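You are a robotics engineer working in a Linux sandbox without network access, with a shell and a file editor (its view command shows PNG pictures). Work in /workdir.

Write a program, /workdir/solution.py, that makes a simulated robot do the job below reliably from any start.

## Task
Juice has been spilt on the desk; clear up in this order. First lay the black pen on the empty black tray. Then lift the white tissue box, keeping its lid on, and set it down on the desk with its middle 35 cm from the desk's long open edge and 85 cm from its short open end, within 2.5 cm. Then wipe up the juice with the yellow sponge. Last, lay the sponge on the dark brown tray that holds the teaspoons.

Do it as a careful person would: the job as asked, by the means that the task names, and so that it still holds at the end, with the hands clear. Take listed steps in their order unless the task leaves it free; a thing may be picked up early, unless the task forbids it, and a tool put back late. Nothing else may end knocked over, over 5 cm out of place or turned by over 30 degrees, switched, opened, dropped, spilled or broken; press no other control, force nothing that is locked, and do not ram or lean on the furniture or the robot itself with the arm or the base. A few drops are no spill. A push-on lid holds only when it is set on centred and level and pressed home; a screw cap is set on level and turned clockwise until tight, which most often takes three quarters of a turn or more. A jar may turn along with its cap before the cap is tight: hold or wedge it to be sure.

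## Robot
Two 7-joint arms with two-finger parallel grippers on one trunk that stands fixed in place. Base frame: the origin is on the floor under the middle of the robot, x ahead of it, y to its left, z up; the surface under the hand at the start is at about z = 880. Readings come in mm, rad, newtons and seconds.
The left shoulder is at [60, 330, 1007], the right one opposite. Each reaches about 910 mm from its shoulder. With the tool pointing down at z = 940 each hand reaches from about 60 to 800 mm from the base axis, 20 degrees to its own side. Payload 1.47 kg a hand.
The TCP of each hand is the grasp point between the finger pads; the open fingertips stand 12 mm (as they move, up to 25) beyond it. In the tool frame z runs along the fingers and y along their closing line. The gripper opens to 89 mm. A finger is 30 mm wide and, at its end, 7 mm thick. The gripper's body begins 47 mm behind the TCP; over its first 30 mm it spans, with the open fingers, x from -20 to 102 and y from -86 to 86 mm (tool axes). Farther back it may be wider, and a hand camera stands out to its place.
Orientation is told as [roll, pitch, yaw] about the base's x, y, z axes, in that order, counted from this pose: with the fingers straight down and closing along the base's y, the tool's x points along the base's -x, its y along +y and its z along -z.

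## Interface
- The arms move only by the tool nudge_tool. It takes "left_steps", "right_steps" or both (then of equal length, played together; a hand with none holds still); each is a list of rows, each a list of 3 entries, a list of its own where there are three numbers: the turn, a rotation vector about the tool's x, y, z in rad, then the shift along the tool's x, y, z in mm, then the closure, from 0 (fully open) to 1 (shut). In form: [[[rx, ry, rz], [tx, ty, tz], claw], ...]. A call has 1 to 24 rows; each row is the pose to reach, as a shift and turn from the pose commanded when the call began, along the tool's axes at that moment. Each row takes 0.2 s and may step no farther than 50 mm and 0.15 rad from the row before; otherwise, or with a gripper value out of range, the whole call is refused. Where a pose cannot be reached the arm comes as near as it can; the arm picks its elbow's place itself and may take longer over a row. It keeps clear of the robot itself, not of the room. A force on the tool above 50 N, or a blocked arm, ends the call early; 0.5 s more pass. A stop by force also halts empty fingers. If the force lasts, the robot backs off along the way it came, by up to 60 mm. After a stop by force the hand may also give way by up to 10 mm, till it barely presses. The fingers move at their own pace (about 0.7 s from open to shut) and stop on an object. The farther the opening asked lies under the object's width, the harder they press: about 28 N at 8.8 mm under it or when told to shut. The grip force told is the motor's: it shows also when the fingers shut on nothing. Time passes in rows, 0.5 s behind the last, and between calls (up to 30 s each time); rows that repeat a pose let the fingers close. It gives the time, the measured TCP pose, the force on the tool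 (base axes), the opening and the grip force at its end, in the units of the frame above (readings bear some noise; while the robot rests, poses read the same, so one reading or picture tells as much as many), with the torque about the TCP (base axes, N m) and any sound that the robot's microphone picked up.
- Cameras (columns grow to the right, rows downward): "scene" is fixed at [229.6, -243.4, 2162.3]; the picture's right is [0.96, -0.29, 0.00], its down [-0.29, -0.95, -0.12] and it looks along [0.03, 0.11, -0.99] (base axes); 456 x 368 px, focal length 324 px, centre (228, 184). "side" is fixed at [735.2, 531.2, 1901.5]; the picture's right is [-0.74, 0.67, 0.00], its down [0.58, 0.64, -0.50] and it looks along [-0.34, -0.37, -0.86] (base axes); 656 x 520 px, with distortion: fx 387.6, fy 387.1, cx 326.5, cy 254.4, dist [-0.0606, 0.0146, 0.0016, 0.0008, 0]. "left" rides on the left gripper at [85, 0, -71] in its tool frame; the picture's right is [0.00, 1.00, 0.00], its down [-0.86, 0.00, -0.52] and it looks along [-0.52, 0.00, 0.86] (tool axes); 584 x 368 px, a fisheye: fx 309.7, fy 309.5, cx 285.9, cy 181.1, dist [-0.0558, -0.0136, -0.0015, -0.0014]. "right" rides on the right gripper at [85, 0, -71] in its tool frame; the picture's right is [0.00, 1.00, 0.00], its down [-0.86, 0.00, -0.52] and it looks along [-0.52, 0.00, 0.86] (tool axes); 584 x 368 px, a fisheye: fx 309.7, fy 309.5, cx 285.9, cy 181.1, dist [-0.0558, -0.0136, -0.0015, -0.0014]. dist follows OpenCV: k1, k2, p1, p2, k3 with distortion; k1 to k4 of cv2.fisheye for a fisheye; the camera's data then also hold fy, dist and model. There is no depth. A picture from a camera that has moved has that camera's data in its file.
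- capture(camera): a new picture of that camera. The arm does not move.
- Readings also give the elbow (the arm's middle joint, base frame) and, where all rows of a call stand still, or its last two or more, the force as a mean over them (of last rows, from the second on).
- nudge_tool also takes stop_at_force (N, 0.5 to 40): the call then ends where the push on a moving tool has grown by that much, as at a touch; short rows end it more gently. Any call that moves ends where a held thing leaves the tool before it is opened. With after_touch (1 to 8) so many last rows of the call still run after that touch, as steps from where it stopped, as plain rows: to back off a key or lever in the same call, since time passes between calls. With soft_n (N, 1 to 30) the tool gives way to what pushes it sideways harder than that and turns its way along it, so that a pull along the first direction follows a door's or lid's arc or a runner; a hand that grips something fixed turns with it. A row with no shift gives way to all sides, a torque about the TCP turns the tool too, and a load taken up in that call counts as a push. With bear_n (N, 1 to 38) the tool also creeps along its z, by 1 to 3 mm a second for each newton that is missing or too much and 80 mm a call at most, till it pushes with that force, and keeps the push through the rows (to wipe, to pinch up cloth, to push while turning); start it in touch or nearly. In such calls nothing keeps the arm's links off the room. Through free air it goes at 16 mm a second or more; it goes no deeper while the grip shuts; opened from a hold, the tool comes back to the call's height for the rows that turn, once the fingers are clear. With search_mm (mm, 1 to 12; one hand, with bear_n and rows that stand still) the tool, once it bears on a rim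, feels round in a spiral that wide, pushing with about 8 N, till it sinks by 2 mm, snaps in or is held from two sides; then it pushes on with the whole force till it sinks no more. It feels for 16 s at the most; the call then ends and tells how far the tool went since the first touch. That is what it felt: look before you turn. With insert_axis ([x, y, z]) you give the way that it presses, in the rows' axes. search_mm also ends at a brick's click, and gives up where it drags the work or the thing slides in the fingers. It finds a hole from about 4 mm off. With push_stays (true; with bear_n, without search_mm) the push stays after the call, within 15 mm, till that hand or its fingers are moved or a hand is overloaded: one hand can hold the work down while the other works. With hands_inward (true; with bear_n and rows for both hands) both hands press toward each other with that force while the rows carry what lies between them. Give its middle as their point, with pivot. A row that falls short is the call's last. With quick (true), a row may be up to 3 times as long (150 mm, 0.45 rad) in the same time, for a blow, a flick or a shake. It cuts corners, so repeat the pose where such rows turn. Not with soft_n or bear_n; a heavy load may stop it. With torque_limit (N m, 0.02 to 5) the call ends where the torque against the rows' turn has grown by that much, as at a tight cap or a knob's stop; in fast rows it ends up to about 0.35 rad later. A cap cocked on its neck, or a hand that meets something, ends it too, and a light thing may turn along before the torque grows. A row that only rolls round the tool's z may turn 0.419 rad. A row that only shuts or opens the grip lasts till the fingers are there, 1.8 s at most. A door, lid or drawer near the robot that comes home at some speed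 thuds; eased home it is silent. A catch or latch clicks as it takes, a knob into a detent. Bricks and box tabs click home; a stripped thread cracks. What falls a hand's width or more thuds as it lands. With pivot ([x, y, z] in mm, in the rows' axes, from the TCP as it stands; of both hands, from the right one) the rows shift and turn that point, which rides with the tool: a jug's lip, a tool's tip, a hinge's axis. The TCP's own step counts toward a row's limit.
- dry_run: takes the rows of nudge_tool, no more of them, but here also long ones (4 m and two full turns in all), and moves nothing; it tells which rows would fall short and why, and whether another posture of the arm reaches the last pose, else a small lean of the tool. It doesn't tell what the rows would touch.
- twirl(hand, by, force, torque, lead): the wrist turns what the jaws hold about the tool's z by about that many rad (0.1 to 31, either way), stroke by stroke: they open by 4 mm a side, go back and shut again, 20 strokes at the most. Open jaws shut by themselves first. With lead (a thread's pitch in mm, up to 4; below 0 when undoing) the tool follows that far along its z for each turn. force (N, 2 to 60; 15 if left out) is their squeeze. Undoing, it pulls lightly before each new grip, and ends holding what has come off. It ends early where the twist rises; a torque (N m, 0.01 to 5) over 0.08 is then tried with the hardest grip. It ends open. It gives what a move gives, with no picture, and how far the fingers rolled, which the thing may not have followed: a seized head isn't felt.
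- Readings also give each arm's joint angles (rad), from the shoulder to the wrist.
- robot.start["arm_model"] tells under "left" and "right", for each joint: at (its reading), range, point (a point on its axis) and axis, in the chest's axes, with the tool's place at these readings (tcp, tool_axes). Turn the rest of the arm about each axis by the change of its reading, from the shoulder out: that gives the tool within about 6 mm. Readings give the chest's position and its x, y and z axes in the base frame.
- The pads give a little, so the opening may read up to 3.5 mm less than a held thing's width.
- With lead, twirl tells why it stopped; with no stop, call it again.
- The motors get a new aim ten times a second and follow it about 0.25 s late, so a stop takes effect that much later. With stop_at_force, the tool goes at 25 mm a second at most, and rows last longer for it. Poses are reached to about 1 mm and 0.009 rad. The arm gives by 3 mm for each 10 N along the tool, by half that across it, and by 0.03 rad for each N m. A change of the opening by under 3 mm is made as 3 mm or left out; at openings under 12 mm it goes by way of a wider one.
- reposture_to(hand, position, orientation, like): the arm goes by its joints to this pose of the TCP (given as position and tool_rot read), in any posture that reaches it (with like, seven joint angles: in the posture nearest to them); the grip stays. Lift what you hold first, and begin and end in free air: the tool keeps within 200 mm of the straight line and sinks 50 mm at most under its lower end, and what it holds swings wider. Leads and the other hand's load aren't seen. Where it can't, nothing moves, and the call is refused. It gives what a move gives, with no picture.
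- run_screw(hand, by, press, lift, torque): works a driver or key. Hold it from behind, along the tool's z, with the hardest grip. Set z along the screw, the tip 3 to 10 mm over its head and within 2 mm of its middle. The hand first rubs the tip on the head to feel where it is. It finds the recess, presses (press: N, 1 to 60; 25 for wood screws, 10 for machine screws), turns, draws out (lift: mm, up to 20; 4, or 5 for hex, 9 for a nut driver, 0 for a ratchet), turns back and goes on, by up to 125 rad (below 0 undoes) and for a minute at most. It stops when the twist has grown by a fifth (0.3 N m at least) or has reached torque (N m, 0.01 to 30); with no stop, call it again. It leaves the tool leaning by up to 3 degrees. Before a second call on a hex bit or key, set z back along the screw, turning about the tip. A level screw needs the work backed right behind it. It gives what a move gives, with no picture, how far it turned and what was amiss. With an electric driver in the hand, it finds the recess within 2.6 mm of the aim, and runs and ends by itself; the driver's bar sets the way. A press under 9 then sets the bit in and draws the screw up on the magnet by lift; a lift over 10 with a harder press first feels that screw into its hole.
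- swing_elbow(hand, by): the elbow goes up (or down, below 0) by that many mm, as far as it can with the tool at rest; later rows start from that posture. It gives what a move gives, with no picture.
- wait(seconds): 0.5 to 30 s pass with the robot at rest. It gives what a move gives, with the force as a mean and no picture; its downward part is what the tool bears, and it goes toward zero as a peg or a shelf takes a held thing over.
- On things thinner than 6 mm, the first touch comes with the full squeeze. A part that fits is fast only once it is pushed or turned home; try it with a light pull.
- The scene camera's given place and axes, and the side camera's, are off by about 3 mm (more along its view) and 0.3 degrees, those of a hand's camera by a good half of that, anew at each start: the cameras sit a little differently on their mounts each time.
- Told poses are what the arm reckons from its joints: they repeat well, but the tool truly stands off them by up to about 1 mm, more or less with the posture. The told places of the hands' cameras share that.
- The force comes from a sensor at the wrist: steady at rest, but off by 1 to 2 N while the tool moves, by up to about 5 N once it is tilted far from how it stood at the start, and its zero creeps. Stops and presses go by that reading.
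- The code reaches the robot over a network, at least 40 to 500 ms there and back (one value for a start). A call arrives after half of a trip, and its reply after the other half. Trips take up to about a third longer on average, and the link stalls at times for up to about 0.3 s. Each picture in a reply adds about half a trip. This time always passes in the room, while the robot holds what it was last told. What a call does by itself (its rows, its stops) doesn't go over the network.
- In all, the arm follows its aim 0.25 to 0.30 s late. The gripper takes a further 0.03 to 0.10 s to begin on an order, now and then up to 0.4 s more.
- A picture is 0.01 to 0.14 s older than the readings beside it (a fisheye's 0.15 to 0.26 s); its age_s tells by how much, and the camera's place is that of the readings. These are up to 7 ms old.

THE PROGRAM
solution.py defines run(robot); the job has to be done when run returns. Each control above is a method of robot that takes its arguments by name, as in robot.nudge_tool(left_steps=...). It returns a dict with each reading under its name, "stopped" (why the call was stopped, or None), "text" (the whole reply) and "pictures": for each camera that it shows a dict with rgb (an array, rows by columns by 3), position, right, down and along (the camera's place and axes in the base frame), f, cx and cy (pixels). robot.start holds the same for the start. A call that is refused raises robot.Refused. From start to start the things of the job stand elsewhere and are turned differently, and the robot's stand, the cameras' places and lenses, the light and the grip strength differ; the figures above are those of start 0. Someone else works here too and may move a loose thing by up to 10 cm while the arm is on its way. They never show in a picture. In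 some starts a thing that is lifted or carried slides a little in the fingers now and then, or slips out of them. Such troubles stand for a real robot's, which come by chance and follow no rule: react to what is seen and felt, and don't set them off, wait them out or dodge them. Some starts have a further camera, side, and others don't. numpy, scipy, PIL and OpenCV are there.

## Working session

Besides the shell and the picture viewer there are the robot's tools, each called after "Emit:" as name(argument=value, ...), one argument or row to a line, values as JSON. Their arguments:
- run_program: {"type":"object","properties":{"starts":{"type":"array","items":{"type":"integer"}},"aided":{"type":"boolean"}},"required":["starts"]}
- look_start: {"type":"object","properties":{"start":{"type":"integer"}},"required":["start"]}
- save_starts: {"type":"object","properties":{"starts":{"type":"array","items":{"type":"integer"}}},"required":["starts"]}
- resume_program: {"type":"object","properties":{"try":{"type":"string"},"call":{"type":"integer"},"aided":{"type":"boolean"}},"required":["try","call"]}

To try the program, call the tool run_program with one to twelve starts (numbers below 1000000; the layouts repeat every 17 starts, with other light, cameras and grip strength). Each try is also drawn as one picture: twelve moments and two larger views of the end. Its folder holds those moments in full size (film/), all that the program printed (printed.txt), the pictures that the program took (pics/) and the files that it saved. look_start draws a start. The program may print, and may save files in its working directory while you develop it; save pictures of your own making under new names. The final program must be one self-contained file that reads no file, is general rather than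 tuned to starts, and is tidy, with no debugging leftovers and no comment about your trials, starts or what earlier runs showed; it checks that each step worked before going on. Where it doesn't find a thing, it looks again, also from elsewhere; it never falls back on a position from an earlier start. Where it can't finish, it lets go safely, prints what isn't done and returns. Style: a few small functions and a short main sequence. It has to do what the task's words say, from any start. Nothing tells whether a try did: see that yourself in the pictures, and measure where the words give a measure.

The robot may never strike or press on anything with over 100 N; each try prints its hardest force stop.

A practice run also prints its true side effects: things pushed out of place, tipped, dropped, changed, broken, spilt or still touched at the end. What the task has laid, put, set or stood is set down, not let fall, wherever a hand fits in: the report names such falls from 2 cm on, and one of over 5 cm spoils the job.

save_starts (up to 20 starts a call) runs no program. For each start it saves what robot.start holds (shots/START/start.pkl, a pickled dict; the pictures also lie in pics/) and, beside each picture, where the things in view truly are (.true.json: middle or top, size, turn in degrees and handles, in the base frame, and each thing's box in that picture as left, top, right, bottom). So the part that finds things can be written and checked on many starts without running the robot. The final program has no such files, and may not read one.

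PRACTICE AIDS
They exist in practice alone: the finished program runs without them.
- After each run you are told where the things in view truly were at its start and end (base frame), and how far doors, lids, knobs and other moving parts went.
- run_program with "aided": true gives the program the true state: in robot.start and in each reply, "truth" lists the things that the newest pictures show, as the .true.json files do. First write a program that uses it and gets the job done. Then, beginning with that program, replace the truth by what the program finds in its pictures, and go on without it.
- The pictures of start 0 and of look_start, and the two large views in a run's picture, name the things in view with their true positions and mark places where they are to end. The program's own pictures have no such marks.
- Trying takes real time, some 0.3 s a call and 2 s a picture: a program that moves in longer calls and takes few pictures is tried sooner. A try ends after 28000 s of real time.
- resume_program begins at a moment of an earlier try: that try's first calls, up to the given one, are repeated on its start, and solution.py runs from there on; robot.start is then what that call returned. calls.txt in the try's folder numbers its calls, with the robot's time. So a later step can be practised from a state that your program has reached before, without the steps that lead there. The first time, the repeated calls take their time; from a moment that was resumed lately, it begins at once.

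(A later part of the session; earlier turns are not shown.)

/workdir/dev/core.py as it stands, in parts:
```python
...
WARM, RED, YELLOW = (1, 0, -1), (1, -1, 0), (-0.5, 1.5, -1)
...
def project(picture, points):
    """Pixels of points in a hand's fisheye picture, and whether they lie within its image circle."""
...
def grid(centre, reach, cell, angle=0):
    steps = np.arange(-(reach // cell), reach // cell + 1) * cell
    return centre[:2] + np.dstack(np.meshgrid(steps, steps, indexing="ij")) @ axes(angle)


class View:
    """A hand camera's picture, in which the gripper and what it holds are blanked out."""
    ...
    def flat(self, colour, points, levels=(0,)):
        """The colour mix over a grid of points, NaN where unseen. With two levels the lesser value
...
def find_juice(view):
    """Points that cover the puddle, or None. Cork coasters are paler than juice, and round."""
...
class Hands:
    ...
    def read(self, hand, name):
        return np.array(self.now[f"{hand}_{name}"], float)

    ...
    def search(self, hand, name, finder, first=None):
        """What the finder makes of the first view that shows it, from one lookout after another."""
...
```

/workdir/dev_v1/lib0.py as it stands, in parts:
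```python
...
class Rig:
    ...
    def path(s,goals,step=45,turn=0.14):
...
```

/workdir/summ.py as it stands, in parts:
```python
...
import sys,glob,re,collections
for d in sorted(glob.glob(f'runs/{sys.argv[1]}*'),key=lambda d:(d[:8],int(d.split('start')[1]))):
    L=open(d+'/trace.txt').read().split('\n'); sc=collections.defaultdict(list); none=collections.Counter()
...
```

Emit:
run_program(
  starts=[112,113,114,115,116,2001,3002,4003,5004,6005,7006,8007],
)

```text
start 112: the program ran to its end; ended at 248 s after 126 calls; force stops 0; side effects: none; picture: runs/020_start112/film.png
truly, at the start (base frame, mm): pen middle [349.0, -252.0, 885.0], turned 1.0 degrees; black tray top [420.0, -510.0, 884.0], turned 61.0 degrees; tissue box middle [410.0, -50.0, 907.0], turned 180.0 degrees; desk top top [591.0, -128.0, 880.0], turned 180.0 degrees; sponge middle [400.0, 250.0, 895.0]; brown tray top [715.0, 190.0, 884.0], turned 180.0 degrees; tissue box lid middle [410.0, -50.0, 935.0], turned 180.0 degrees; tissue middle [410.0, -50.0, 930.0], its own corners [[505.0, -4.0, 930.0], [315.0, -4.0, 930.0], [315.0, -96.0, 930.0], [505.0, -96.0, 930.0]], 100% lying open; serving tray middle [420.0, -510.0, 889.0], turned 61.0 degrees
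truly, at the end (base frame, mm): pen middle [421.0, -512.0, 888.0], turned 0.0 degrees; black tray top [420.0, -510.0, 884.0], turned 61.0 degrees; tissue box middle [585.0, -184.0, 907.0], turned 179.0 degrees; desk top top [591.0, -128.0, 880.0], turned 180.0 degrees; sponge middle [621.0, 140.0, 899.0]; brown tray top [715.0, 190.0, 884.0], turned 180.0 degrees; kettle lid middle [681.0, 514.0, 1095.0], turned to -0.0 degrees (shut 0.0, open 82.0); tissue box lid middle [585.0, -184.0, 935.0], turned 179.0 degrees; tissue middle [584.0, -185.0, 930.0], its own corners [[680.0, -141.0, 930.0], [490.0, -138.0, 930.0], [488.0, -230.0, 930.0], [678.0, -233.0, 930.0]], 100% lying open; kettle switch middle [584.0, 462.0, 918.0], turned to 0.0 degrees (shut 0.0, open 14.0); serving tray middle [420.0, -510.0, 889.0], turned 61.0 degrees; kettle middle [680.0, 486.0, 994.0], turned -90.0 degrees
truly, parts that move: kettle lid turns from 0 (shut) to 82 (open) degrees: -0 at the start, -0 to -0 on the way, -0 at the end; kettle switch turns from 0 (shut) to 14 (open) degrees: 0 at the start, 0 to 0 on the way, 0 at the end; volume down key slides from 0 (shut) to 1 (open) mm: -0 at the start, -0 to -0 on the way, -0 at the end; channel down key slides from 0 (shut) to 1 (open) mm: -0 at the start, -0 to -0 on the way, -0 at the end; volume up key slides from 0 (shut) to 1 (open) mm: -0 at the start, -0 to -0 on the way, -0 at the end; channel up key slides from 0 (shut) to 1 (open) mm: -0 at the start, -0 to -0 on the way, -0 at the end; ok key slides from 0 (shut) to 1 (open) mm: -0 at the start, -0 to -0 on the way, -0 at the end; spray bottle trigger turns from 0 (shut) to 20 (open) degrees: -0 at the start, -0 to -0 on the way, -0 at the end

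start 113: the program ran to its end; ended at 205 s after 91 calls; force stops 0; side effects: none; picture: runs/020_start113/film.png
truly, at the start (base frame, mm): pen middle [361.0, -279.0, 885.0], turned 176.0 degrees; black tray top [477.0, -492.0, 884.0], turned 19.0 degrees; tissue box middle [410.0, 50.0, 907.0], turned 180.0 degrees; desk top top [591.0, -28.0, 880.0], turned -180.0 degrees; sponge middle [400.0, 350.0, 895.0]; brown tray top [715.0, 290.0, 884.0], turned 180.0 degrees; tissue box lid middle [410.0, 50.0, 935.0], turned 180.0 degrees; tissue middle [410.0, 50.0, 930.0], its own corners [[505.0, 96.0, 930.0], [315.0, 96.0, 930.0], [315.0, 4.0, 930.0], [505.0, 4.0, 930.0]], 100% lying open
truly, at the end (base frame, mm): pen middle [467.0, -490.0, 889.0], turned 175.0 degrees; black tray top [477.0, -492.0, 884.0], turned 19.0 degrees; tissue box middle [590.0, -84.0, 907.0], turned -180.0 degrees; desk top top [591.0, -28.0, 880.0], turned -180.0 degrees; sponge middle [623.0, 226.0, 899.0]; brown tray top [715.0, 290.0, 884.0], turned 180.0 degrees; serving tray middle [477.0, -492.0, 889.0], turned 19.0 degrees; tissue box lid middle [590.0, -84.0, 935.0], turned -180.0 degrees; kettle lid middle [681.0, 615.0, 1095.0], turned to -0.0 degrees (shut 0.0, open 82.0); tissue middle [589.0, -84.0, 930.0], its own corners [[684.0, -37.0, 930.0], [494.0, -39.0, 930.0], [495.0, -131.0, 930.0], [685.0, -129.0, 930.0]], 100% lying open; kettle switch middle [583.0, 563.0, 918.0], turned to 0.0 degrees (shut 0.0, open 14.0)
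truly, parts that move: kettle lid turns from 0 (shut) to 82 (open) degrees: -0 at the start, -0 to -0 on the way, -0 at the end; kettle switch turns from 0 (shut) to 14 (open) degrees: 0 at the start, 0 to 0 on the way, 0 at the end; dryer mains switch turns from -7 (shut) to 7 (open) degrees: -7 at the start, -7 to -7 on the way, -7 at the end; socket switch turns from -7 (shut) to 7 (open) degrees: -7 at the start, -7 to -7 on the way, -7 at the end; volume down key slides from 0 (shut) to 1 (open) mm: -0 at the start, -0 to -0 on the way, -0 at the end; channel down key slides from 0 (shut) to 1 (open) mm: -0 at the start, -0 to -0 on the way, -0 at the end; ok key slides from 0 (shut) to 1 (open) mm: -0 at the start, -0 to -0 on the way, -0 at the end; spray bottle trigger turns from 0 (shut) to 20 (open) degrees: -0 at the start, -0 to -0 on the way, -0 at the end

start 114: the program ran to its end; ended at 171 s after 88 calls; force stops 0; side effects: none; picture: runs/020_start114/film.png
truly, at the start (base frame, mm): pen middle [317.0, -234.0, 885.0], turned 68.0 degrees; black tray top [489.0, -466.0, 884.0], turned 175.0 degrees; tissue box middle [410.0, -50.0, 907.0], turned 180.0 degrees; desk top top [591.0, -128.0, 880.0], turned 180.0 degrees; sponge middle [400.0, 250.0, 895.0]; brown tray top [715.0, 190.0, 884.0], turned 180.0 degrees; tissue box lid middle [410.0, -50.0, 935.0], turned 180.0 degrees; tissue middle [410.0, -50.0, 930.0], its own corners [[505.0, -4.0, 930.0], [315.0, -4.0, 930.0], [315.0, -96.0, 930.0], [505.0, -96.0, 930.0]], 100% lying open; serving tray middle [489.0, -466.0, 889.0], turned 175.0 degrees; teaspoon middle [703.0, 190.0, 891.0], turned -90.0 degrees; tea tray middle [715.0, 190.0, 889.0], turned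 180.0 degrees
truly, at the end (base frame, mm): pen middle [490.0, -457.0, 889.0], turned 68.0 degrees; black tray top [489.0, -466.0, 884.0], turned 175.0 degrees; tissue box middle [587.0, -184.0, 907.0], turned 178.0 degrees; desk top top [591.0, -128.0, 880.0], turned 180.0 degrees; sponge middle [621.0, 139.0, 899.0]; brown tray top [715.0, 190.0, 884.0], turned 180.0 degrees; kettle lid middle [681.0, 514.0, 1095.0], turned to -0.0 degrees (shut 0.0, open 82.0); tissue box lid middle [587.0, -184.0, 935.0], turned 178.0 degrees; tissue middle [587.0, -184.0, 930.0], its own corners [[683.0, -142.0, 930.0], [493.0, -135.0, 930.0], [490.0, -227.0, 930.0], [680.0, -234.0, 930.0]], 100% lying open; kettle switch middle [584.0, 462.0, 918.0], turned to 0.0 degrees (shut 0.0, open 14.0); serving tray middle [489.0, -466.0, 889.0], turned 175.0 degrees; kettle middle [680.0, 486.0, 994.0], turned -90.0 degrees
truly, parts that move: kettle lid turns from 0 (shut) to 82 (open) degrees: -0 at the start, -0 to -0 on the way, -0 at the end; kettle switch turns from 0 (shut) to 14 (open) degrees: 0 at the start, 0 to 0 on the way, 0 at the end; spray bottle trigger turns from 0 (shut) to 20 (open) degrees: -0 at the start, -0 to -0 on the way, -0 at the end

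start 115: the program ran to its end; ended at 169 s after 88 calls; force stops 0; side effects: none; picture: runs/020_start115/film.png
truly, at the start (base frame, mm): pen middle [256.0, -52.0, 885.0], turned -92.0 degrees; black tray top [366.0, -409.0, 884.0], turned -132.0 degrees; tissue box middle [360.0, 100.0, 907.0], turned 180.0 degrees; desk top top [541.0, 22.0, 880.0], turned 180.0 degrees; sponge middle [350.0, 400.0, 895.0]; brown tray top [665.0, 340.0, 884.0], turned 180.0 degrees; tissue box lid middle [360.0, 100.0, 935.0], turned 180.0 degrees; tissue middle [360.0, 100.0, 930.0], its own corners [[455.0, 146.0, 930.0], [265.0, 146.0, 930.0], [265.0, 54.0, 930.0], [455.0, 54.0, 930.0]], 100% lying open; teaspoon middle [653.0, 340.0, 891.0], turned -90.0 degrees; tea tray middle [665.0, 340.0, 889.0], turned 180.0 degrees; teaspoon middle [685.0, 340.0, 891.0], turned -90.0 degrees
truly, at the end (base frame, mm): pen middle [364.0, -412.0, 888.0], turned -92.0 degrees; black tray top [366.0, -409.0, 884.0], turned -132.0 degrees; tissue box middle [536.0, -36.0, 907.0], turned 179.0 degrees; desk top top [541.0, 22.0, 880.0], turned 180.0 degrees; sponge middle [572.0, 275.0, 899.0]; brown tray top [665.0, 340.0, 884.0], turned 180.0 degrees; serving tray middle [366.0, -409.0, 889.0], turned -132.0 degrees; lid middle [750.0, -320.0, 1090.0], turned 180.0 degrees; tissue box lid middle [536.0, -36.0, 935.0], turned 179.0 degrees; tissue middle [535.0, -36.0, 930.0], its own corners [[630.0, 9.0, 930.0], [441.0, 11.0, 930.0], [439.0, -81.0, 930.0], [629.0, -83.0, 930.0]], 100% lying open; kettle lid middle [631.0, 664.0, 1095.0], turned to -0.0 degrees (shut 0.0, open 82.0)
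truly, parts that move: kettle lid turns from 0 (shut) to 82 (open) degrees: -0 at the start, -0 to -0 on the way, -0 at the end; kettle switch turns from 0 (shut) to 14 (open) degrees: 0 at the start, 0 to 0 on the way, 0 at the end; socket switch turns from -7 (shut) to 7 (open) degrees: -7 at the start, -7 to -7 on the way, -7 at the end; spray bottle trigger turns from 0 (shut) to 20 (open) degrees: -0 at the start, -0 to -0 on the way, -0 at the end

start 116: the program ran to its end; ended at 176 s after 88 calls; force stops 0; side effects: none; picture: runs/020_start116/film.png
truly, at the start (base frame, mm): pen middle [261.0, -136.0, 885.0], turned 127.0 degrees; black tray top [351.0, -514.0, 884.0], turned -127.0 degrees; tissue box middle [360.0, 50.0, 907.0], turned 180.0 degrees; desk top top [541.0, -28.0, 880.0], turned 180.0 degrees; sponge middle [350.0, 350.0, 895.0]; brown tray top [665.0, 290.0, 884.0], turned 180.0 degrees; tissue box lid middle [360.0, 50.0, 935.0], turned 180.0 degrees; tissue middle [360.0, 50.0, 930.0], its own corners [[455.0, 96.0, 930.0], [265.0, 96.0, 930.0], [265.0, 4.0, 930.0], [455.0, 4.0, 930.0]], 100% lying open; teaspoon middle [653.0, 290.0, 891.0], turned -90.0 degrees
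truly, at the end (base frame, mm): pen middle [347.0, -506.0, 889.0], turned 124.0 degrees; black tray top [351.0, -514.0, 884.0], turned -127.0 degrees; tissue box middle [535.0, -85.0, 907.0], turned 179.0 degrees; desk top top [541.0, -28.0, 880.0], turned 180.0 degrees; sponge middle [568.0, 233.0, 899.0]; brown tray top [665.0, 290.0, 884.0], turned 180.0 degrees; kettle lid middle [631.0, 614.0, 1095.0], turned to -0.0 degrees (shut 0.0, open 82.0); tissue box lid middle [535.0, -85.0, 935.0], turned 179.0 degrees; tissue middle [534.0, -86.0, 930.0], its own corners [[629.0, -41.0, 930.0], [439.0, -39.0, 930.0], [438.0, -131.0, 930.0], [628.0, -133.0, 930.0]], 100% lying open; lid middle [750.0, -370.0, 1090.0], turned 180.0 degrees; serving tray middle [351.0, -514.0, 889.0], turned -127.0 degrees; kettle switch middle [534.0, 562.0, 918.0], turned to 0.0 degrees (shut 0.0, open 14.0)
truly, parts that move: kettle lid turns from 0 (shut) to 82 (open) degrees: -0 at the start, -0 to -0 on the way, -0 at the end; kettle switch turns from 0 (shut) to 14 (open) degrees: 0 at the start, 0 to 0 on the way, 0 at the end; channel down key slides from 0 (shut) to 1 (open) mm: -0 at the start, -0 to -0 on the way, -0 at the end; ok key slides from 0 (shut) to 1 (open) mm: -0 at the start, -0 to -0 on the way, -0 at the end; socket switch turns from -7 (shut) to 7 (open) degrees: -7 at the start, -7 to -7 on the way, -7 at the end; spray bottle trigger turns from 0 (shut) to 20 (open) degrees: -0 at the start, -0 to -0 on the way, -0 at the end

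start 2001: the program ran to its end; ended at 169 s after 88 calls; force stops 0; side effects: none; picture: runs/020_start2001/film.png
truly, at the start (base frame, mm): pen middle [317.0, -234.0, 885.0], turned 68.0 degrees; black tray top [489.0, -466.0, 884.0], turned 175.0 degrees; tissue box middle [410.0, -50.0, 907.0], turned 180.0 degrees; desk top top [591.0, -128.0, 880.0], turned 180.0 degrees; sponge middle [400.0, 250.0, 895.0]; brown tray top [715.0, 190.0, 884.0], turned 180.0 degrees; tissue box lid middle [410.0, -50.0, 935.0], turned 180.0 degrees; tissue middle [410.0, -50.0, 930.0], its own corners [[505.0, -4.0, 930.0], [315.0, -4.0, 930.0], [315.0, -96.0, 930.0], [505.0, -96.0, 930.0]], 100% lying open; teaspoon middle [703.0, 190.0, 891.0], turned -90.0 degrees; serving tray middle [489.0, -466.0, 889.0], turned 175.0 degrees; tea tray middle [715.0, 190.0, 889.0], turned 180.0 degrees
truly, at the end (base frame, mm): pen middle [492.0, -456.0, 889.0], turned 68.0 degrees; black tray top [489.0, -466.0, 884.0], turned 175.0 degrees; tissue box middle [585.0, -184.0, 907.0], turned 179.0 degrees; desk top top [591.0, -128.0, 880.0], turned 180.0 degrees; sponge middle [625.0, 141.0, 899.0]; brown tray top [715.0, 190.0, 884.0], turned 180.0 degrees; kettle lid middle [681.0, 514.0, 1095.0], turned to -0.0 degrees (shut 0.0, open 82.0); tissue box lid middle [585.0, -184.0, 935.0], turned 179.0 degrees; tissue middle [585.0, -185.0, 930.0], its own corners [[681.0, -140.0, 930.0], [491.0, -137.0, 930.0], [489.0, -229.0, 930.0], [679.0, -232.0, 930.0]], 100% lying open; kettle switch middle [584.0, 462.0, 918.0], turned to 0.0 degrees (shut 0.0, open 14.0); serving tray middle [489.0, -466.0, 889.0], turned 175.0 degrees; kettle middle [680.0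, 486.0, 994.0], turned -90.0 degrees
truly, parts that move: kettle lid turns from 0 (shut) to 82 (open) degrees: -0 at the start, -0 to -0 on the way, -0 at the end; kettle switch turns from 0 (shut) to 14 (open) degrees: 0 at the start, 0 to 0 on the way, 0 at the end; spray bottle trigger turns from 0 (shut) to 20 (open) degrees: -0 at the start, -0 to -0 on the way, -0 at the end

start 3002: the program ran to its end; ended at 174 s after 89 calls; force stops 0; side effects: none; picture: runs/020_start3002/film.png
truly, at the start (base frame, mm): pen middle [349.0, -252.0, 885.0], turned 1.0 degrees; black tray top [420.0, -510.0, 884.0], turned 61.0 degrees; tissue box middle [410.0, -50.0, 907.0], turned 180.0 degrees; desk top top [591.0, -128.0, 880.0], turned 180.0 degrees; sponge middle [400.0, 250.0, 895.0]; brown tray top [715.0, 190.0, 884.0], turned 180.0 degrees; tissue box lid middle [410.0, -50.0, 935.0], turned 180.0 degrees; tissue middle [410.0, -50.0, 930.0], its own corners [[505.0, -4.0, 930.0], [315.0, -4.0, 930.0], [315.0, -96.0, 930.0], [505.0, -96.0, 930.0]], 100% lying open; serving tray middle [420.0, -510.0, 889.0], turned 61.0 degrees; teaspoon middle [703.0, 190.0, 891.0], turned -90.0 degrees; tea tray middle [715.0, 190.0, 889.0], turned 180.0 degrees
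truly, at the end (base frame, mm): pen middle [423.0, -512.0, 889.0], turned 2.0 degrees; black tray top [420.0, -510.0, 884.0], turned 61.0 degrees; tissue box middle [586.0, -181.0, 907.0], turned 180.0 degrees; desk top top [591.0, -128.0, 880.0], turned 180.0 degrees; sponge middle [622.0, 143.0, 899.0]; brown tray top [715.0, 190.0, 884.0], turned 180.0 degrees; kettle lid middle [681.0, 514.0, 1095.0], turned to -0.0 degrees (shut 0.0, open 82.0); tissue box lid middle [586.0, -181.0, 935.0], turned 180.0 degrees; tissue middle [585.0, -182.0, 930.0], its own corners [[680.0, -136.0, 930.0], [490.0, -135.0, 930.0], [489.0, -227.0, 930.0], [679.0, -228.0, 930.0]], 100% lying open; kettle switch middle [584.0, 462.0, 918.0], turned to 0.0 degrees (shut 0.0, open 14.0); serving tray middle [420.0, -510.0, 889.0], turned 61.0 degrees; kettle middle [680.0, 486.0, 994.0], turned -90.0 degrees
truly, parts that move: kettle lid turns from 0 (shut) to 82 (open) degrees: -0 at the start, -0 to -0 on the way, -0 at the end; kettle switch turns from 0 (shut) to 14 (open) degrees: 0 at the start, 0 to 0 on the way, 0 at the end; volume down key slides from 0 (shut) to 1 (open) mm: -0 at the start, -0 to -0 on the way, -0 at the end; channel down key slides from 0 (shut) to 1 (open) mm: -0 at the start, -0 to -0 on the way, -0 at the end; ok key slides from 0 (shut) to 1 (open) mm: -0 at the start, -0 to -0 on the way, -0 at the end

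start 4003: the program ran to its end; ended at 191 s after 88 calls; force stops 0; side effects: none; picture: runs/020_start4003/film.png
truly, at the start (base frame, mm): pen middle [253.0, -133.0, 885.0], turned 142.0 degrees; black tray top [299.0, -368.0, 884.0], turned 92.0 degrees; tissue box middle [360.0, 0.0, 907.0], turned 180.0 degrees; desk top top [541.0, -78.0, 880.0], turned 180.0 degrees; sponge middle [350.0, 300.0, 895.0]; brown tray top [665.0, 240.0, 884.0], turned 180.0 degrees; tissue box lid middle [360.0, 0.0, 935.0], turned 180.0 degrees; tissue middle [360.0, 0.0, 930.0], its own corners [[455.0, 46.0, 930.0], [265.0, 46.0, 930.0], [265.0, -46.0, 930.0], [455.0, -46.0, 930.0]], 100% lying open; serving tray middle [299.0, -368.0, 889.0], turned 92.0 degrees; teaspoon middle [653.0, 240.0, 891.0], turned -90.0 degrees; tea tray middle [665.0, 240.0, 889.0], turned 180.0 degrees; teaspoon middle [685.0, 240.0, 891.0], turned -90.0 degrees
truly, at the end (base frame, mm): pen middle [290.0, -365.0, 889.0], turned 141.0 degrees; black tray top [299.0, -368.0, 884.0], turned 92.0 degrees; tissue box middle [539.0, -133.0, 907.0], turned 179.0 degrees; desk top top [541.0, -78.0, 880.0], turned 180.0 degrees; sponge middle [574.0, 188.0, 899.0]; brown tray top [665.0, 240.0, 884.0], turned 180.0 degrees; serving tray middle [299.0, -368.0, 889.0], turned 92.0 degrees; kettle lid middle [631.0, 564.0, 1095.0], turned to -0.0 degrees (shut 0.0, open 82.0); tissue box lid middle [539.0, -133.0, 935.0], turned 179.0 degrees; tissue middle [538.0, -134.0, 930.0], its own corners [[634.0, -89.0, 930.0], [444.0, -86.0, 930.0], [442.0, -178.0, 930.0], [632.0, -181.0, 930.0]], 100% lying open; kettle switch middle [534.0, 512.0, 918.0], turned to 0.0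 degrees (shut 0.0, open 14.0); lid middle [750.0, -420.0, 1090.0], turned 180.0 degrees; kettle middle [630.0, 536.0, 994.0], turned -90.0 degrees
truly, parts that move: kettle lid turns from 0 (shut) to 82 (open) degrees: -0 at the start, -0 to -0 on the way, -0 at the end; kettle switch turns from 0 (shut) to 14 (open) degrees: 0 at the start, 0 to 0 on the way, 0 at the end; channel down key slides from 0 (shut) to 1 (open) mm: -0 at the start, -0 to -0 on the way, -0 at the end; volume down key slides from 0 (shut) to 1 (open) mm: -0 at the start, -0 to -0 on the way, -0 at the end; volume up key slides from 0 (shut) to 1 (open) mm: -0 at the start, -0 to -0 on the way, -0 at the end

start 5004: the program ran to its end; ended at 179 s after 89 calls; force stops 0; side effects: none; picture: runs/020_start5004/film.png
truly, at the start (base frame, mm): pen middle [290.0, -226.0, 885.0], turned 48.0 degrees; black tray top [482.0, -641.0, 884.0], turned -168.0 degrees; tissue box middle [410.0, -50.0, 907.0], turned 180.0 degrees; desk top top [591.0, -128.0, 880.0], turned 180.0 degrees; sponge middle [400.0, 250.0, 895.0]; brown tray top [715.0, 190.0, 884.0], turned 180.0 degrees; tissue box lid middle [410.0, -50.0, 935.0], turned 180.0 degrees; tissue middle [410.0, -50.0, 930.0], its own corners [[505.0, -4.0, 930.0], [315.0, -4.0, 930.0], [315.0, -96.0, 930.0], [505.0, -96.0, 930.0]], 100% lying open; teaspoon middle [703.0, 190.0, 891.0], turned -90.0 degrees; tea tray middle [715.0, 190.0, 889.0], turned 180.0 degrees; teaspoon middle [735.0, 190.0, 891.0], turned -90.0 degrees
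truly, at the end (base frame, mm): pen middle [485.0, -643.0, 888.0], turned 50.0 degrees; black tray top [482.0, -641.0, 884.0], turned -168.0 degrees; tissue box middle [589.0, -185.0, 907.0], turned 179.0 degrees; desk top top [591.0, -128.0, 880.0], turned 180.0 degrees; sponge middle [618.0, 142.0, 899.0]; brown tray top [715.0, 190.0, 884.0], turned 180.0 degrees; kettle lid middle [681.0, 514.0, 1095.0], turned to -0.0 degrees (shut 0.0, open 82.0); tissue box lid middle [589.0, -185.0, 935.0], turned 179.0 degrees; tissue middle [588.0, -185.0, 930.0], its own corners [[683.0, -140.0, 930.0], [493.0, -138.0, 930.0], [492.0, -230.0, 930.0], [682.0, -232.0, 930.0]], 100% lying open; kettle switch middle [584.0, 462.0, 918.0], turned to 0.0 degrees (shut 0.0, open 14.0); kettle middle [680.0, 486.0, 994.0], turned -90.0 degrees
truly, parts that move: kettle lid turns from 0 (shut) to 82 (open) degrees: -0 at the start, -0 to -0 on the way, -0 at the end; kettle switch turns from 0 (shut) to 14 (open) degrees: 0 at the start, 0 to 0 on the way, 0 at the end; socket switch turns from -7 (shut) to 7 (open) degrees: -7 at the start, -7 to -7 on the way, -7 at the end; spray bottle trigger turns from 0 (shut) to 20 (open) degrees: -0 at the start, -0 to -0 on the way, -0 at the end

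start 6005: the program ran to its end; ended at 182 s after 89 calls; force stops 0; side effects: none; picture: runs/020_start6005/film.png
truly, at the start (base frame, mm): pen middle [295.0, -227.0, 885.0], turned 165.0 degrees; black tray top [313.0, -567.0, 884.0], turned -174.0 degrees; tissue box middle [360.0, 0.0, 907.0], turned 180.0 degrees; desk top top [541.0, -78.0, 880.0], turned 180.0 degrees; sponge middle [350.0, 300.0, 895.0]; brown tray top [665.0, 240.0, 884.0], turned 180.0 degrees; tissue box lid middle [360.0, 0.0, 935.0], turned 180.0 degrees; tissue middle [360.0, 0.0, 930.0], its own corners [[455.0, 46.0, 930.0], [265.0, 46.0, 930.0], [265.0, -46.0, 930.0], [455.0, -46.0, 930.0]], 100% lying open; teaspoon middle [653.0, 240.0, 891.0], turned -90.0 degrees; tea tray middle [665.0, 240.0, 889.0], turned 180.0 degrees; teaspoon middle [685.0, 240.0, 891.0], turned -90.0 degrees; coaster middle [710.0, 15.0, 883.0], turned -165.0 degrees
truly, at the end (base frame, mm): pen middle [301.0, -560.0, 889.0], turned 165.0 degrees; black tray top [313.0, -567.0, 884.0], turned -174.0 degrees; tissue box middle [531.0, -135.0, 907.0], turned 180.0 degrees; desk top top [541.0, -78.0, 880.0], turned 180.0 degrees; sponge middle [570.0, 185.0, 899.0]; brown tray top [665.0, 240.0, 884.0], turned 180.0 degrees; kettle lid middle [631.0, 564.0, 1095.0], turned to -0.0 degrees (shut 0.0, open 82.0); tissue box lid middle [531.0, -135.0, 935.0], turned 180.0 degrees; tissue middle [530.0, -135.0, 930.0], its own corners [[625.0, -90.0, 930.0], [435.0, -89.0, 930.0], [435.0, -181.0, 930.0], [625.0, -182.0, 930.0]], 100% lying open; kettle switch middle [534.0, 512.0, 918.0], turned to 0.0 degrees (shut 0.0, open 14.0); lid middle [750.0, -420.0, 1090.0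], turned 180.0 degrees; kettle middle [630.0, 536.0, 994.0], turned -90.0 degrees
truly, parts that move: kettle lid turns from 0 (shut) to 82 (open) degrees: -0 at the start, -0 to -0 on the way, -0 at the end; kettle switch turns from 0 (shut) to 14 (open) degrees: 0 at the start, 0 to 0 on the way, 0 at the end; socket switch turns from -7 (shut) to 7 (open) degrees: -7 at the start, -7 to -7 on the way, -7 at the end; spray bottle trigger turns from 0 (shut) to 20 (open) degrees: -0 at the start, -0 to -0 on the way, -0 at the end

start 7006: the program ran to its end; ended at 186 s after 93 calls; force stops 0; side effects: none; picture: runs/020_start7006/film.png
truly, at the start (base frame, mm): pen middle [284.0, -106.0, 885.0], turned -87.0 degrees; black tray top [352.0, -527.0, 884.0], turned 45.0 degrees; tissue box middle [360.0, 50.0, 907.0], turned 180.0 degrees; desk top top [541.0, -28.0, 880.0], turned -180.0 degrees; sponge middle [350.0, 350.0, 895.0]; brown tray top [665.0, 290.0, 884.0], turned 180.0 degrees; tissue box lid middle [360.0, 50.0, 935.0], turned 180.0 degrees; tissue middle [360.0, 50.0, 930.0], its own corners [[455.0, 96.0, 930.0], [265.0, 96.0, 930.0], [265.0, 4.0, 930.0], [455.0, 4.0, 930.0]], 100% lying open; teaspoon middle [653.0, 290.0, 891.0], turned -90.0 degrees; tea tray middle [665.0, 290.0, 889.0], turned 180.0 degrees; teaspoon middle [685.0, 290.0, 891.0], turned -90.0 degrees
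truly, at the end (base frame, mm): pen middle [347.0, -529.0, 888.0], turned -86.0 degrees; black tray top [352.0, -527.0, 884.0], turned 45.0 degrees; tissue box middle [534.0, -85.0, 907.0], turned 178.0 degrees; desk top top [541.0, -28.0, 880.0], turned -180.0 degrees; sponge middle [576.0, 224.0, 899.0]; brown tray top [665.0, 290.0, 884.0], turned 180.0 degrees; kettle lid middle [631.0, 615.0, 1095.0], turned to -0.0 degrees (shut 0.0, open 82.0); tissue box lid middle [534.0, -85.0, 935.0], turned 178.0 degrees; tissue middle [534.0, -85.0, 930.0], its own corners [[630.0, -41.0, 930.0], [440.0, -37.0, 930.0], [438.0, -129.0, 930.0], [628.0, -133.0, 930.0]], 100% lying open; lid middle [750.0, -370.0, 1090.0], turned 180.0 degrees; serving tray middle [352.0, -527.0, 889.0], turned 45.0 degrees; kettle switch middle [533.0, 563.0, 918.0], turned to 0.0 degrees (shut 0.0, open 14.0)
truly, parts that move: kettle lid turns from 0 (shut) to 82 (open) degrees: -0 at the start, -0 to -0 on the way, -0 at the end; kettle switch turns from 0 (shut) to 14 (open) degrees: 0 at the start, 0 to 0 on the way, 0 at the end; socket switch turns from -7 (shut) to 7 (open) degrees: -7 at the start, -7 to -7 on the way, -7 at the end; spray bottle trigger turns from 0 (shut) to 20 (open) degrees: -0 at the start, -0 to -0 on the way, -0 at the end

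start 8007: the program ran to its end; ended at 224 s after 124 calls; force stops 0; side effects: none; picture: runs/020_start8007/film.png
truly, at the start (base frame, mm): pen middle [199.0, -202.0, 885.0], turned 94.0 degrees; black tray top [368.0, -488.0, 884.0], turned 171.0 degrees; tissue box middle [360.0, 0.0, 907.0], turned 180.0 degrees; desk top top [541.0, -78.0, 880.0], turned 180.0 degrees; sponge middle [350.0, 300.0, 895.0]; brown tray top [665.0, 240.0, 884.0], turned 180.0 degrees; tissue box lid middle [360.0, 0.0, 935.0], turned 180.0 degrees; tissue middle [360.0, 0.0, 930.0], its own corners [[455.0, 46.0, 930.0], [265.0, 46.0, 930.0], [265.0, -46.0, 930.0], [455.0, -46.0, 930.0]], 100% lying open; teaspoon middle [653.0, 240.0, 891.0], turned -90.0 degrees; tea tray middle [665.0, 240.0, 889.0], turned 180.0 degrees; teaspoon middle [685.0, 240.0, 891.0], turned -90.0 degrees; serving tray middle [368.0, -488.0, 889.0], turned 171.0 degrees; coaster middle [710.0, 15.0, 883.0], turned -165.0 degrees
truly, at the end (base frame, mm): pen middle [369.0, -484.0, 888.0], turned 71.0 degrees; black tray top [368.0, -488.0, 884.0], turned 171.0 degrees; tissue box middle [533.0, -134.0, 907.0], turned 179.0 degrees; desk top top [541.0, -78.0, 880.0], turned 180.0 degrees; sponge middle [569.0, 188.0, 899.0]; brown tray top [665.0, 240.0, 884.0], turned 180.0 degrees; kettle lid middle [631.0, 564.0, 1095.0], turned to -0.0 degrees (shut 0.0, open 82.0); tissue box lid middle [533.0, -134.0, 935.0], turned 179.0 degrees; tissue middle [532.0, -135.0, 930.0], its own corners [[628.0, -90.0, 930.0], [438.0, -87.0, 930.0], [437.0, -179.0, 930.0], [627.0, -182.0, 930.0]], 100% lying open; kettle switch middle [534.0, 512.0, 918.0], turned to 0.0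 degrees (shut 0.0, open 14.0); serving tray middle [368.0, -488.0, 889.0], turned 171.0 degrees; lid middle [750.0, -420.0, 1090.0], turned 180.0 degrees; kettle middle [630.0, 536.0, 994.0], turned -90.0 degrees
truly, parts that move: kettle lid turns from 0 (shut) to 82 (open) degrees: -0 at the start, -0 to -0 on the way, -0 at the end; kettle switch turns from 0 (shut) to 14 (open) degrees: 0 at the start, 0 to 0 on the way, 0 at the end; socket switch turns from -7 (shut) to 7 (open) degrees: -7 at the start, -7 to -7 on the way, -7 at the end; spray bottle trigger turns from 0 (shut) to 20 (open) degrees: -0 at the start, -0 to -0 on the way, -0 at the end
```

```bash
cd /workdir && ls runs/020_start112 runs/020_start112/pics | head -24; ls runs/020_start112/film; head -c 1500 runs/020_start112/calls.txt; cat runs/020_start112/printed.txt; cat $(ls runs/020_start112/pics/*.json | tail -1) | head -c 700
```

```text
runs/020_start112:
calls.txt
film
film.png
pics
printed.txt
solution.py

runs/020_start112/pics:
000_left.json
000_left.png
000_right.json
000_right.png
000_scene.json
000_scene.png
000_side.json
000_side.png
002_left.json
002_left.png
005_left.json
005_left.png
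006_right.json
006_right.png
008_right.json
00_0s.png
01_25s.png
02_42s.png
03_58s.png
04_74s.png
05_91s.png
06_109s.png
07_135s.png
08_161s.png
09_183s.png
10_218s.png
11_248s.png
1 2.2 s nudge_tool
2 2.4 s capture
3 6.0 s nudge_tool
4 6.2 s capture
5 7.1 s capture
6 8.8 s nudge_tool
7 8.8 s capture
8 13.4 s nudge_tool
9 13.5 s capture
10 14.2 s capture
11 18.1 s nudge_tool
12 18.3 s capture
13 24.8 s nudge_tool
14 27.5 s nudge_tool
15 27.6 s capture
16 28.9 s nudge_tool
17 29.0 s capture
18 30.0 s nudge_tool
19 31.1 s wait
20 35.9 s nudge_tool
21 36.7 s nudge_tool
22 38.1 s nudge_tool
23 39.6 s nudge_tool
24 41.9 s nudge_tool
25 46.4 s nudge_tool
26 46.5 s capture
27 50.9 s nudge_tool
28 51.0 s capture
29 57.6 s nudge_tool
30 60.2 s nudge_tool
31 60.4 s capture
32 61.7 s nudge_tool
33 61.8 s capture
34 62.8 s nudge_tool
35 63.9 s wait
36 68.6 s nudge_tool
37 69.4 s nudge_tool
38 70.8 s nudge_tool
39 72.7 s nudge_tool
40 73.8 s wait
41 77.1 s nudge_tool
42 77.9 s nudge_tool
43 79.4 s nudge_tool
44 81.6 s nudge_tool
45 86.1 s nudge_tool
46 86.2 s capture
47 87.0 s capture
48 91.2 s nudge_tool
49 91.4 s capture
50 97.9 s nudge_tool
51 100.6 s nudge_tool
52 100.7 s capture
53 102.0 s nudge_tool
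54 102.1 s capture
55 103.1 s nudge_tool
56 104.2 s wait
57 109.0 s nudge_tool
58 109.9 s nudge_tool
59 111.3 s nudge_tool
60 113.2 s nudge_tool
61 114.3 s wait
62 118.0 s nudge_tool
63 121.1 s nudge_tool
64 122.0 s nudge_tool
65 123.4 s nudge_tool
66 125.7 s nudge_tool
67 130.2 s nudge_tool
68 130.3 s capture
69 134.8 s nudge_tool
70 134.9 s capture
71 140.0 s nudge_tool
72 140.1 s capture
73 140.4 s capture
74 141.8 s nudge_tool
75 141.9 s capture
76 142.2 s capt{"position": [479.4, 104.7, 1333.0], "right": [-1.0, -0.0004, 0.0042], "down": [0.0008, 0.9595, 0.2817], "along": [-0.0042, 0.2817, -0.9595], "f": 309.7, "cx": 285.9, "cy": 181.1, "fy": 309.5, "dist": [-0.0558, -0.0136, -0.0015, -0.0014], "model": "fisheye", "age_s": 0.18}
```

```bash
cd /workdir && cat > dev/fin.py <<'E'
# fin.py RUN : juice before/after from the try's own pictures, and the number of pen picks
import sys,glob,json,cv2,numpy as np,re
sys.path.insert(0,'dev'); from core import *
def load(f):
    p={k:(np.array(v) if isinstance(v,list) else v) for k,v in json.load(open(f[:-4]+'.json')).items()}
    p['rgb']=cv2.imread(f)[...,::-1].copy(); return p
cols=[]
for d in sorted(glob.glob(f'runs/{sys.argv[1]}*'),key=lambda d:int(d.split('start')[1])):
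    L=sorted(glob.glob(d+'/pics/*_left.png')); R=sorted(glob.glob(d+'/pics/*_right.png'))
    first=load(L[1]); pts=find_juice(View(first,[])); c=(pts.min(0)+pts.max(0))/2
    col=[]
    for p in (first,load(R[-1]),load(L[-1])):
        g=grid(c,110,1.5); red=cv2.GaussianBlur(View(p,[]).flat(RED,g),(0,0),2); red-=np.nanmedian(red)
        px,_=project(p,np.dstack([g,np.full(g.shape[:2],880.)]))
        im=np.clip(cv2.remap(p['rgb'],px,None,cv2.INTER_CUBIC)[...,::-1]*1.7,0,255).astype(np.uint8)
        col+=[im] if p is first else [im,cv2.applyColorMap(np.uint8(np.clip(np.nan_to_num(red)/0.12*200+50,0,255)),cv2.COLORMAP_JET)]
    col=np.vstack(col); cv2.putText(col,d.split('start')[1],(3,14),0,0.5,(0,0,0),1); cols.append(col)
    calls=open(d+'/calls.txt').read().split('\n')
    print(d[5:],'calls',len(calls)-1,'waits at',[l.split()[0] for l in calls if l.endswith('wait')],repr(open(d+'/printed.txt').read()[:200]))
cv2.imwrite('pics/fin.png',np.hstack(cols))
E
python3 dev/fin.py 020
python3 - <<'E'
import cv2,numpy as np
ims=[]
for r,ns in (('112',(12,17,28,33,46,49)),('8007',())):
    import glob
    fs=sorted(glob.glob(f'/workdir/runs/020_start{r}/pics/*_right.png')); print(r,[f.split('/')[-1][:3] for f in fs])
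E
```

```text
020_start112 calls 126 waits at ['19', '35', '40', '56', '61'] ''
020_start113 calls 91 waits at ['19', '24'] ''
020_start114 calls 88 waits at ['18', '23'] ''
020_start115 calls 88 waits at ['18', '23'] ''
020_start116 calls 88 waits at ['18', '23'] ''
020_start2001 calls 88 waits at ['18', '23'] ''
020_start3002 calls 89 waits at ['19', '24'] ''
020_start4003 calls 88 waits at ['18', '23'] ''
020_start5004 calls 89 waits at ['18', '23'] ''
020_start6005 calls 89 waits at ['19', '24'] ''
020_start7006 calls 93 waits at ['18', '23'] ''
020_start8007 calls 124 waits at ['18', '23', '38', '54', '59'] ''
112 ['000', '006', '008', '011', '012', '014', '018', '020', '032', '035', '039', '041', '059', '060', '063', '067', '069', '087', '090', '093', '097', '113', '147']
8007 ['000', '006', '008', '011', '012', '014', '017', '019', '035', '036', '038', '041', '043', '054', '055', '058', '061', '063', '080', '083', '086', '090', '107', '141']
```

View /workdir/pics/fin.png

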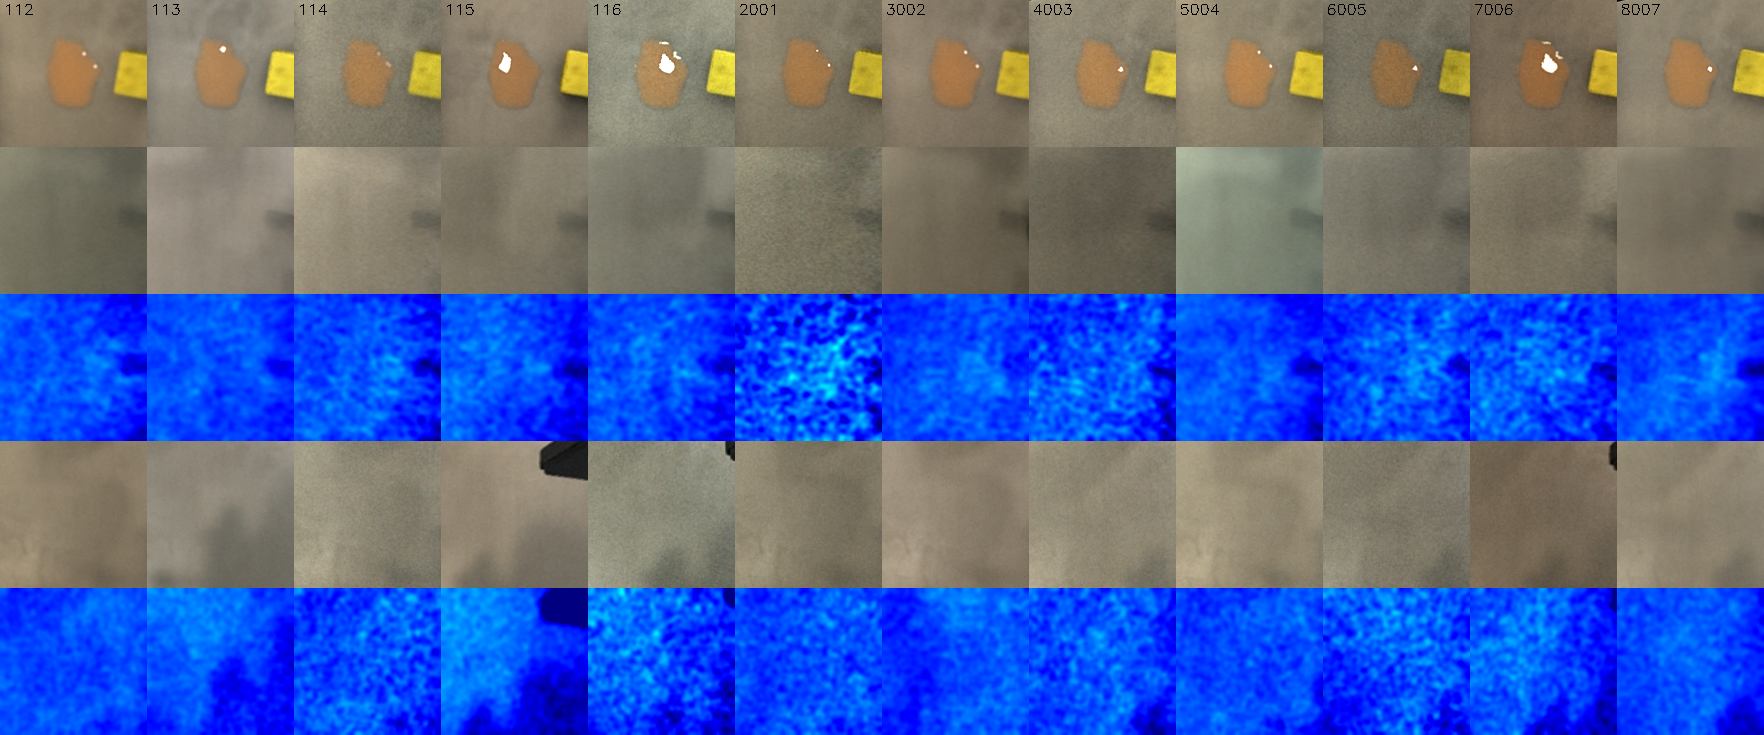

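```bash
cd /workdir && python3 - <<'E'
import cv2,numpy as np,json,sys,glob
sys.path.insert(0,'dev'); from core import *
def load(f):
    p={k:(np.array(v) if isinstance(v,list) else v) for k,v in json.load(open(f[:-4]+'.json')).items()}
    p['rgb']=cv2.imread(f)[...,::-1].copy(); return p
rows=[]
for r,ns,c in (('112',('014','035','063','090'),(370,-330)),('8007',('014','038','058','083'),(290,-310))):
    row=[]
    for n in ns:
        p=load(f'runs/020_start{r}/pics/{n}_right.png'); g=grid(np.array(c),270,1.5)[::-1,::-1]
        px,_=project(p,np.dstack([g,np.full(g.shape[:2],885.)]))
        im=np.clip(cv2.remap(p['rgb'],px,None,cv2.INTER_CUBIC)[...,::-1]*1.6,0,255).astype(np.uint8)
        cv2.putText(im,f'{r}:{n}',(3,14),0,0.5,(0,255,255),1); row.append(im)
    rows.append(np.hstack(row))
cv2.imwrite('pics/fin2.png',np.vstack(rows))
E
for r in 7006 113 114; do echo $r $(awk '{printf "%s ", substr($4,1,1)}' runs/020_start$r/calls.txt | tr -d ' '); done
```

```text
7006 ncnccncnccncncncnwnnnnwnnnnnnncncnccnccnccnnnnnnnnnnnnccnncncncncncnnnnnnnnnnnnnnnncnnnnnnccn
113 ncnccncnccncnncncnwnnnnwnnnnnncncncnccnccnnnnnnnnnnnnccnncncncncncnnnnnnnnnnnnnnnncnnnnnccn
114 ncnccncnccncncncnwnnnnwnnnnnncncnccnccnnnnnnnnnnnnccnncncncncncnnnnnnnnnnnnnnnncnnnnnccn
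```

View /workdir/pics/fin2.png

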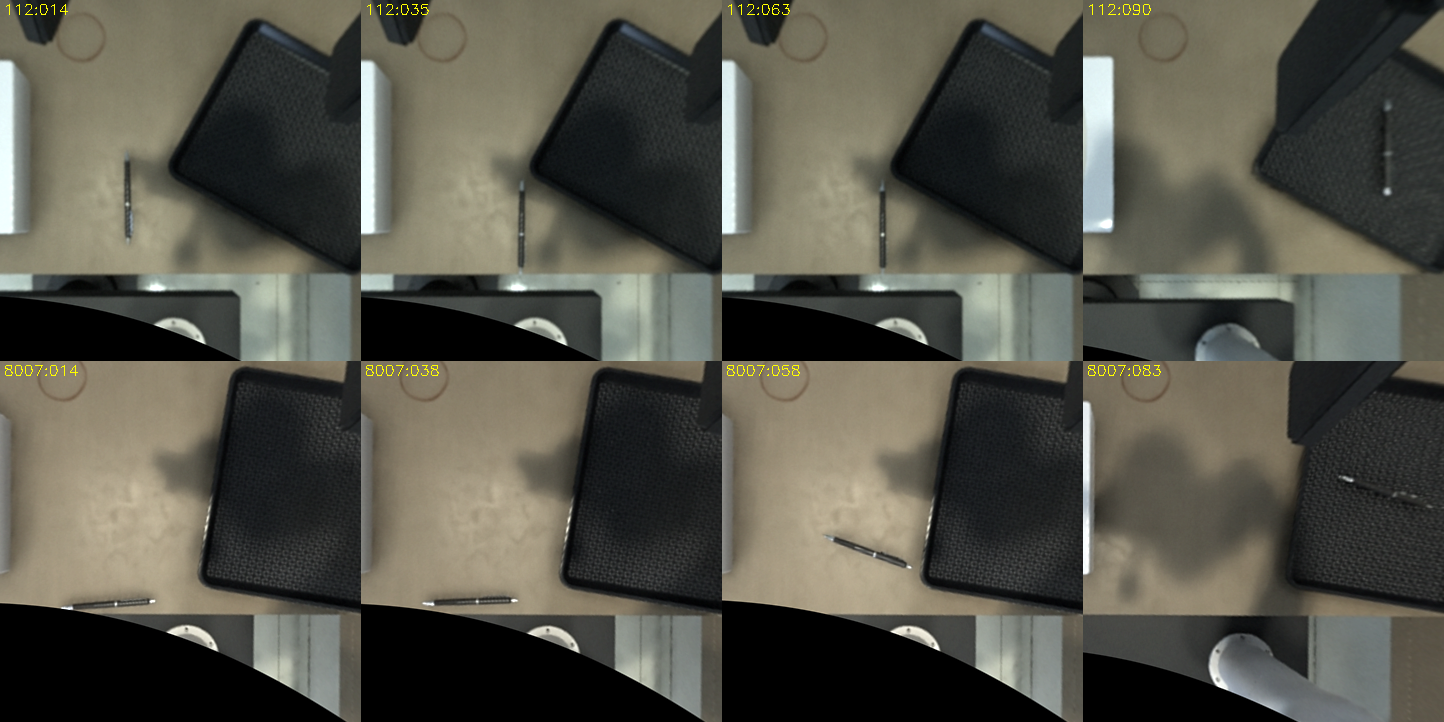

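```bash
cd /workdir && python3 - <<'E'
import glob,re
D=[]
for d in sorted(glob.glob('runs/01[4-9]*')):
    L=open(d+'/trace.txt').read().split('\n'); u=None
    for l in L:
        if '/weigh' in l:
            f=-float(re.search(r'F\[([^\]]*)\]',l)[1].split(',')[2])
            if 'lay_pen' in l: D.append((round(f-u,1),d[5:]))
            else: u=f
D.sort(); print(len(D),[x for x,_ in D]); print(D[-5:])
E
grep -h "lay_pen" runs/013_start3[57]/trace.txt runs/013_start46/trace.txt | cut -c1-150 | head -30
```

```text
37 [-0.2, -0.2, -0.1, -0.1, -0.1, 0.0, 0.0, 0.0, 0.1, 0.1, 0.1, 0.1, 0.1, 0.1, 0.1, 0.2, 0.2, 0.2, 0.2, 0.2, 0.2, 0.2, 0.2, 0.2, 0.2, 0.3, 0.3, 0.3, 0.3, 0.3, 0.3, 0.3, 0.3, 0.3, 0.4, 0.4, 0.5]
[(0.3, '018_start2'), (0.3, '018_start3'), (0.4, '014_start44'), (0.4, '016_start15'), (0.5, '015_start103')]
21 t34.8 put_pen_on_tray/lay_pen R [352.7, -166.5, 949.3] -98,0 F[-0.1, 0.0, -0.5] w10.1/27.7 e1293 
22 t38.4 put_pen_on_tray/lay_pen R [429.4, -390.6, 948.1] -98,0 F[-0.1, 0.1, -0.2] w10.1/28.2 e1298 
23 t39.8 put_pen_on_tray/lay_pen/grip R [429.4, -390.7, 948.1] -98,0 F[-0.2, 0.1, -0.1] w29.5/0.0 e1298 
24 t40.6 put_pen_on_tray/lay_pen/grip R [429.4, -390.7, 948.1] -98,0 F[-0.2, 0.1, -0.1] w0.0/22.8 e1298 
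37 t66.1 put_pen_on_tray/lay_pen/lay_pen R [498.0, -343.6, 948.4] -162,0 F[-0.1, -0.5, -1.1] w11.2/28.1 e1303 
38 t69.1 lay_pen/lay_pen/feel_down R [498.9, -343.9, 912.2] -162,0 F[-0.3, 0.3, 0.2] w12.1/28.0 e1302 stopped in row 12 (right hand): touch
39 t70.2 lay_pen/lay_pen/feel_down R [498.8, -344.0, 912.2] -162,0 F[-0.3, 0.2, 0.1] w12.1/28.2 e1302 stopped in row 2 (right hand): touch
40 t71.2 put_pen_on_tray/lay_pen/lay_pen R [498.1, -343.7, 913.6] -162,0 F[0.2, 0.1, -0.8] w12.1/28.7 e1302 
21 t42.4 put_pen_on_tray/lay_pen R [247.5, -181.7, 949.5] -104,0 F[0.7, -0.1, -0.2] w12.2/28.3 e1238 
22 t47.2 put_pen_on_tray/lay_pen R [382.0, -458.7, 949.2] -104,0 F[0.1, 0.2, 0.1] w0.0/21.2 e1288 stopped in row 19 (right hand): the held thing left 
23 t48.8 put_pen_on_tray/lay_pen/grip R [382.0, -458.5, 949.2] -104,0 F[0.4, 0.0, 0.1] w30.0/0.1 e1288 
24 t50.4 put_pen_on_tray/lay_pen/grip R [382.0, -458.5, 949.2] -104,0 F[0.4, 0.0, 0.3] w0.0/21.9 e1288 
37 t78.7 put_pen_on_tray/lay_pen/lay_pen R [392.9, -462.5, 949.2] -105,0 F[0.5, -0.3, -0.5] w11.0/27.9 e1292 
38 t80.5 put_pen_on_tray/lay_pen/lay_pen R [420.7, -537.2, 949.4] -105,0 F[0.3, -0.2, 0.0] w11.0/27.6 e1301 
39 t84.1 lay_pen/lay_pen/feel_down R [420.4, -536.3, 909.1] -105,0 F[0.7, -0.5, 0.4] w11.0/27.8 e1302 stopped in row 13 (right hand): touch
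40 t85.2 put_pen_on_tray/lay_pen/lay_pen R [420.2, -536.2, 911.0] -105,0 F[0.9, -0.1, -0.1] w11.0/28.0 e1302 
37 t68.4 put_pen_on_tray/lay_pen R [411.5, -216.3, 949.1] -123,0 F[0.4, -0.1, 0.0] w10.0/28.1 e1301 
38 t71.4 put_pen_on_tray/lay_pen R [462.2, -375.6, 949.6] -123,0 F[0.6, -0.4, 0.2] w10.0/27.8 e1304 
39 t73.0 put_pen_on_tray/lay_pen/grip R [462.2, -375.4, 949.6] -123,0 F[0.5, -0.1, 0.1] w30.0/0.2 e1304 
40 t74.6 put_pen_on_tray/lay_pen/grip R [462.3, -375.3, 949.6] -123,0 F[0.2, 0.0, 0.2] w0.0/22.1 e1303 
```

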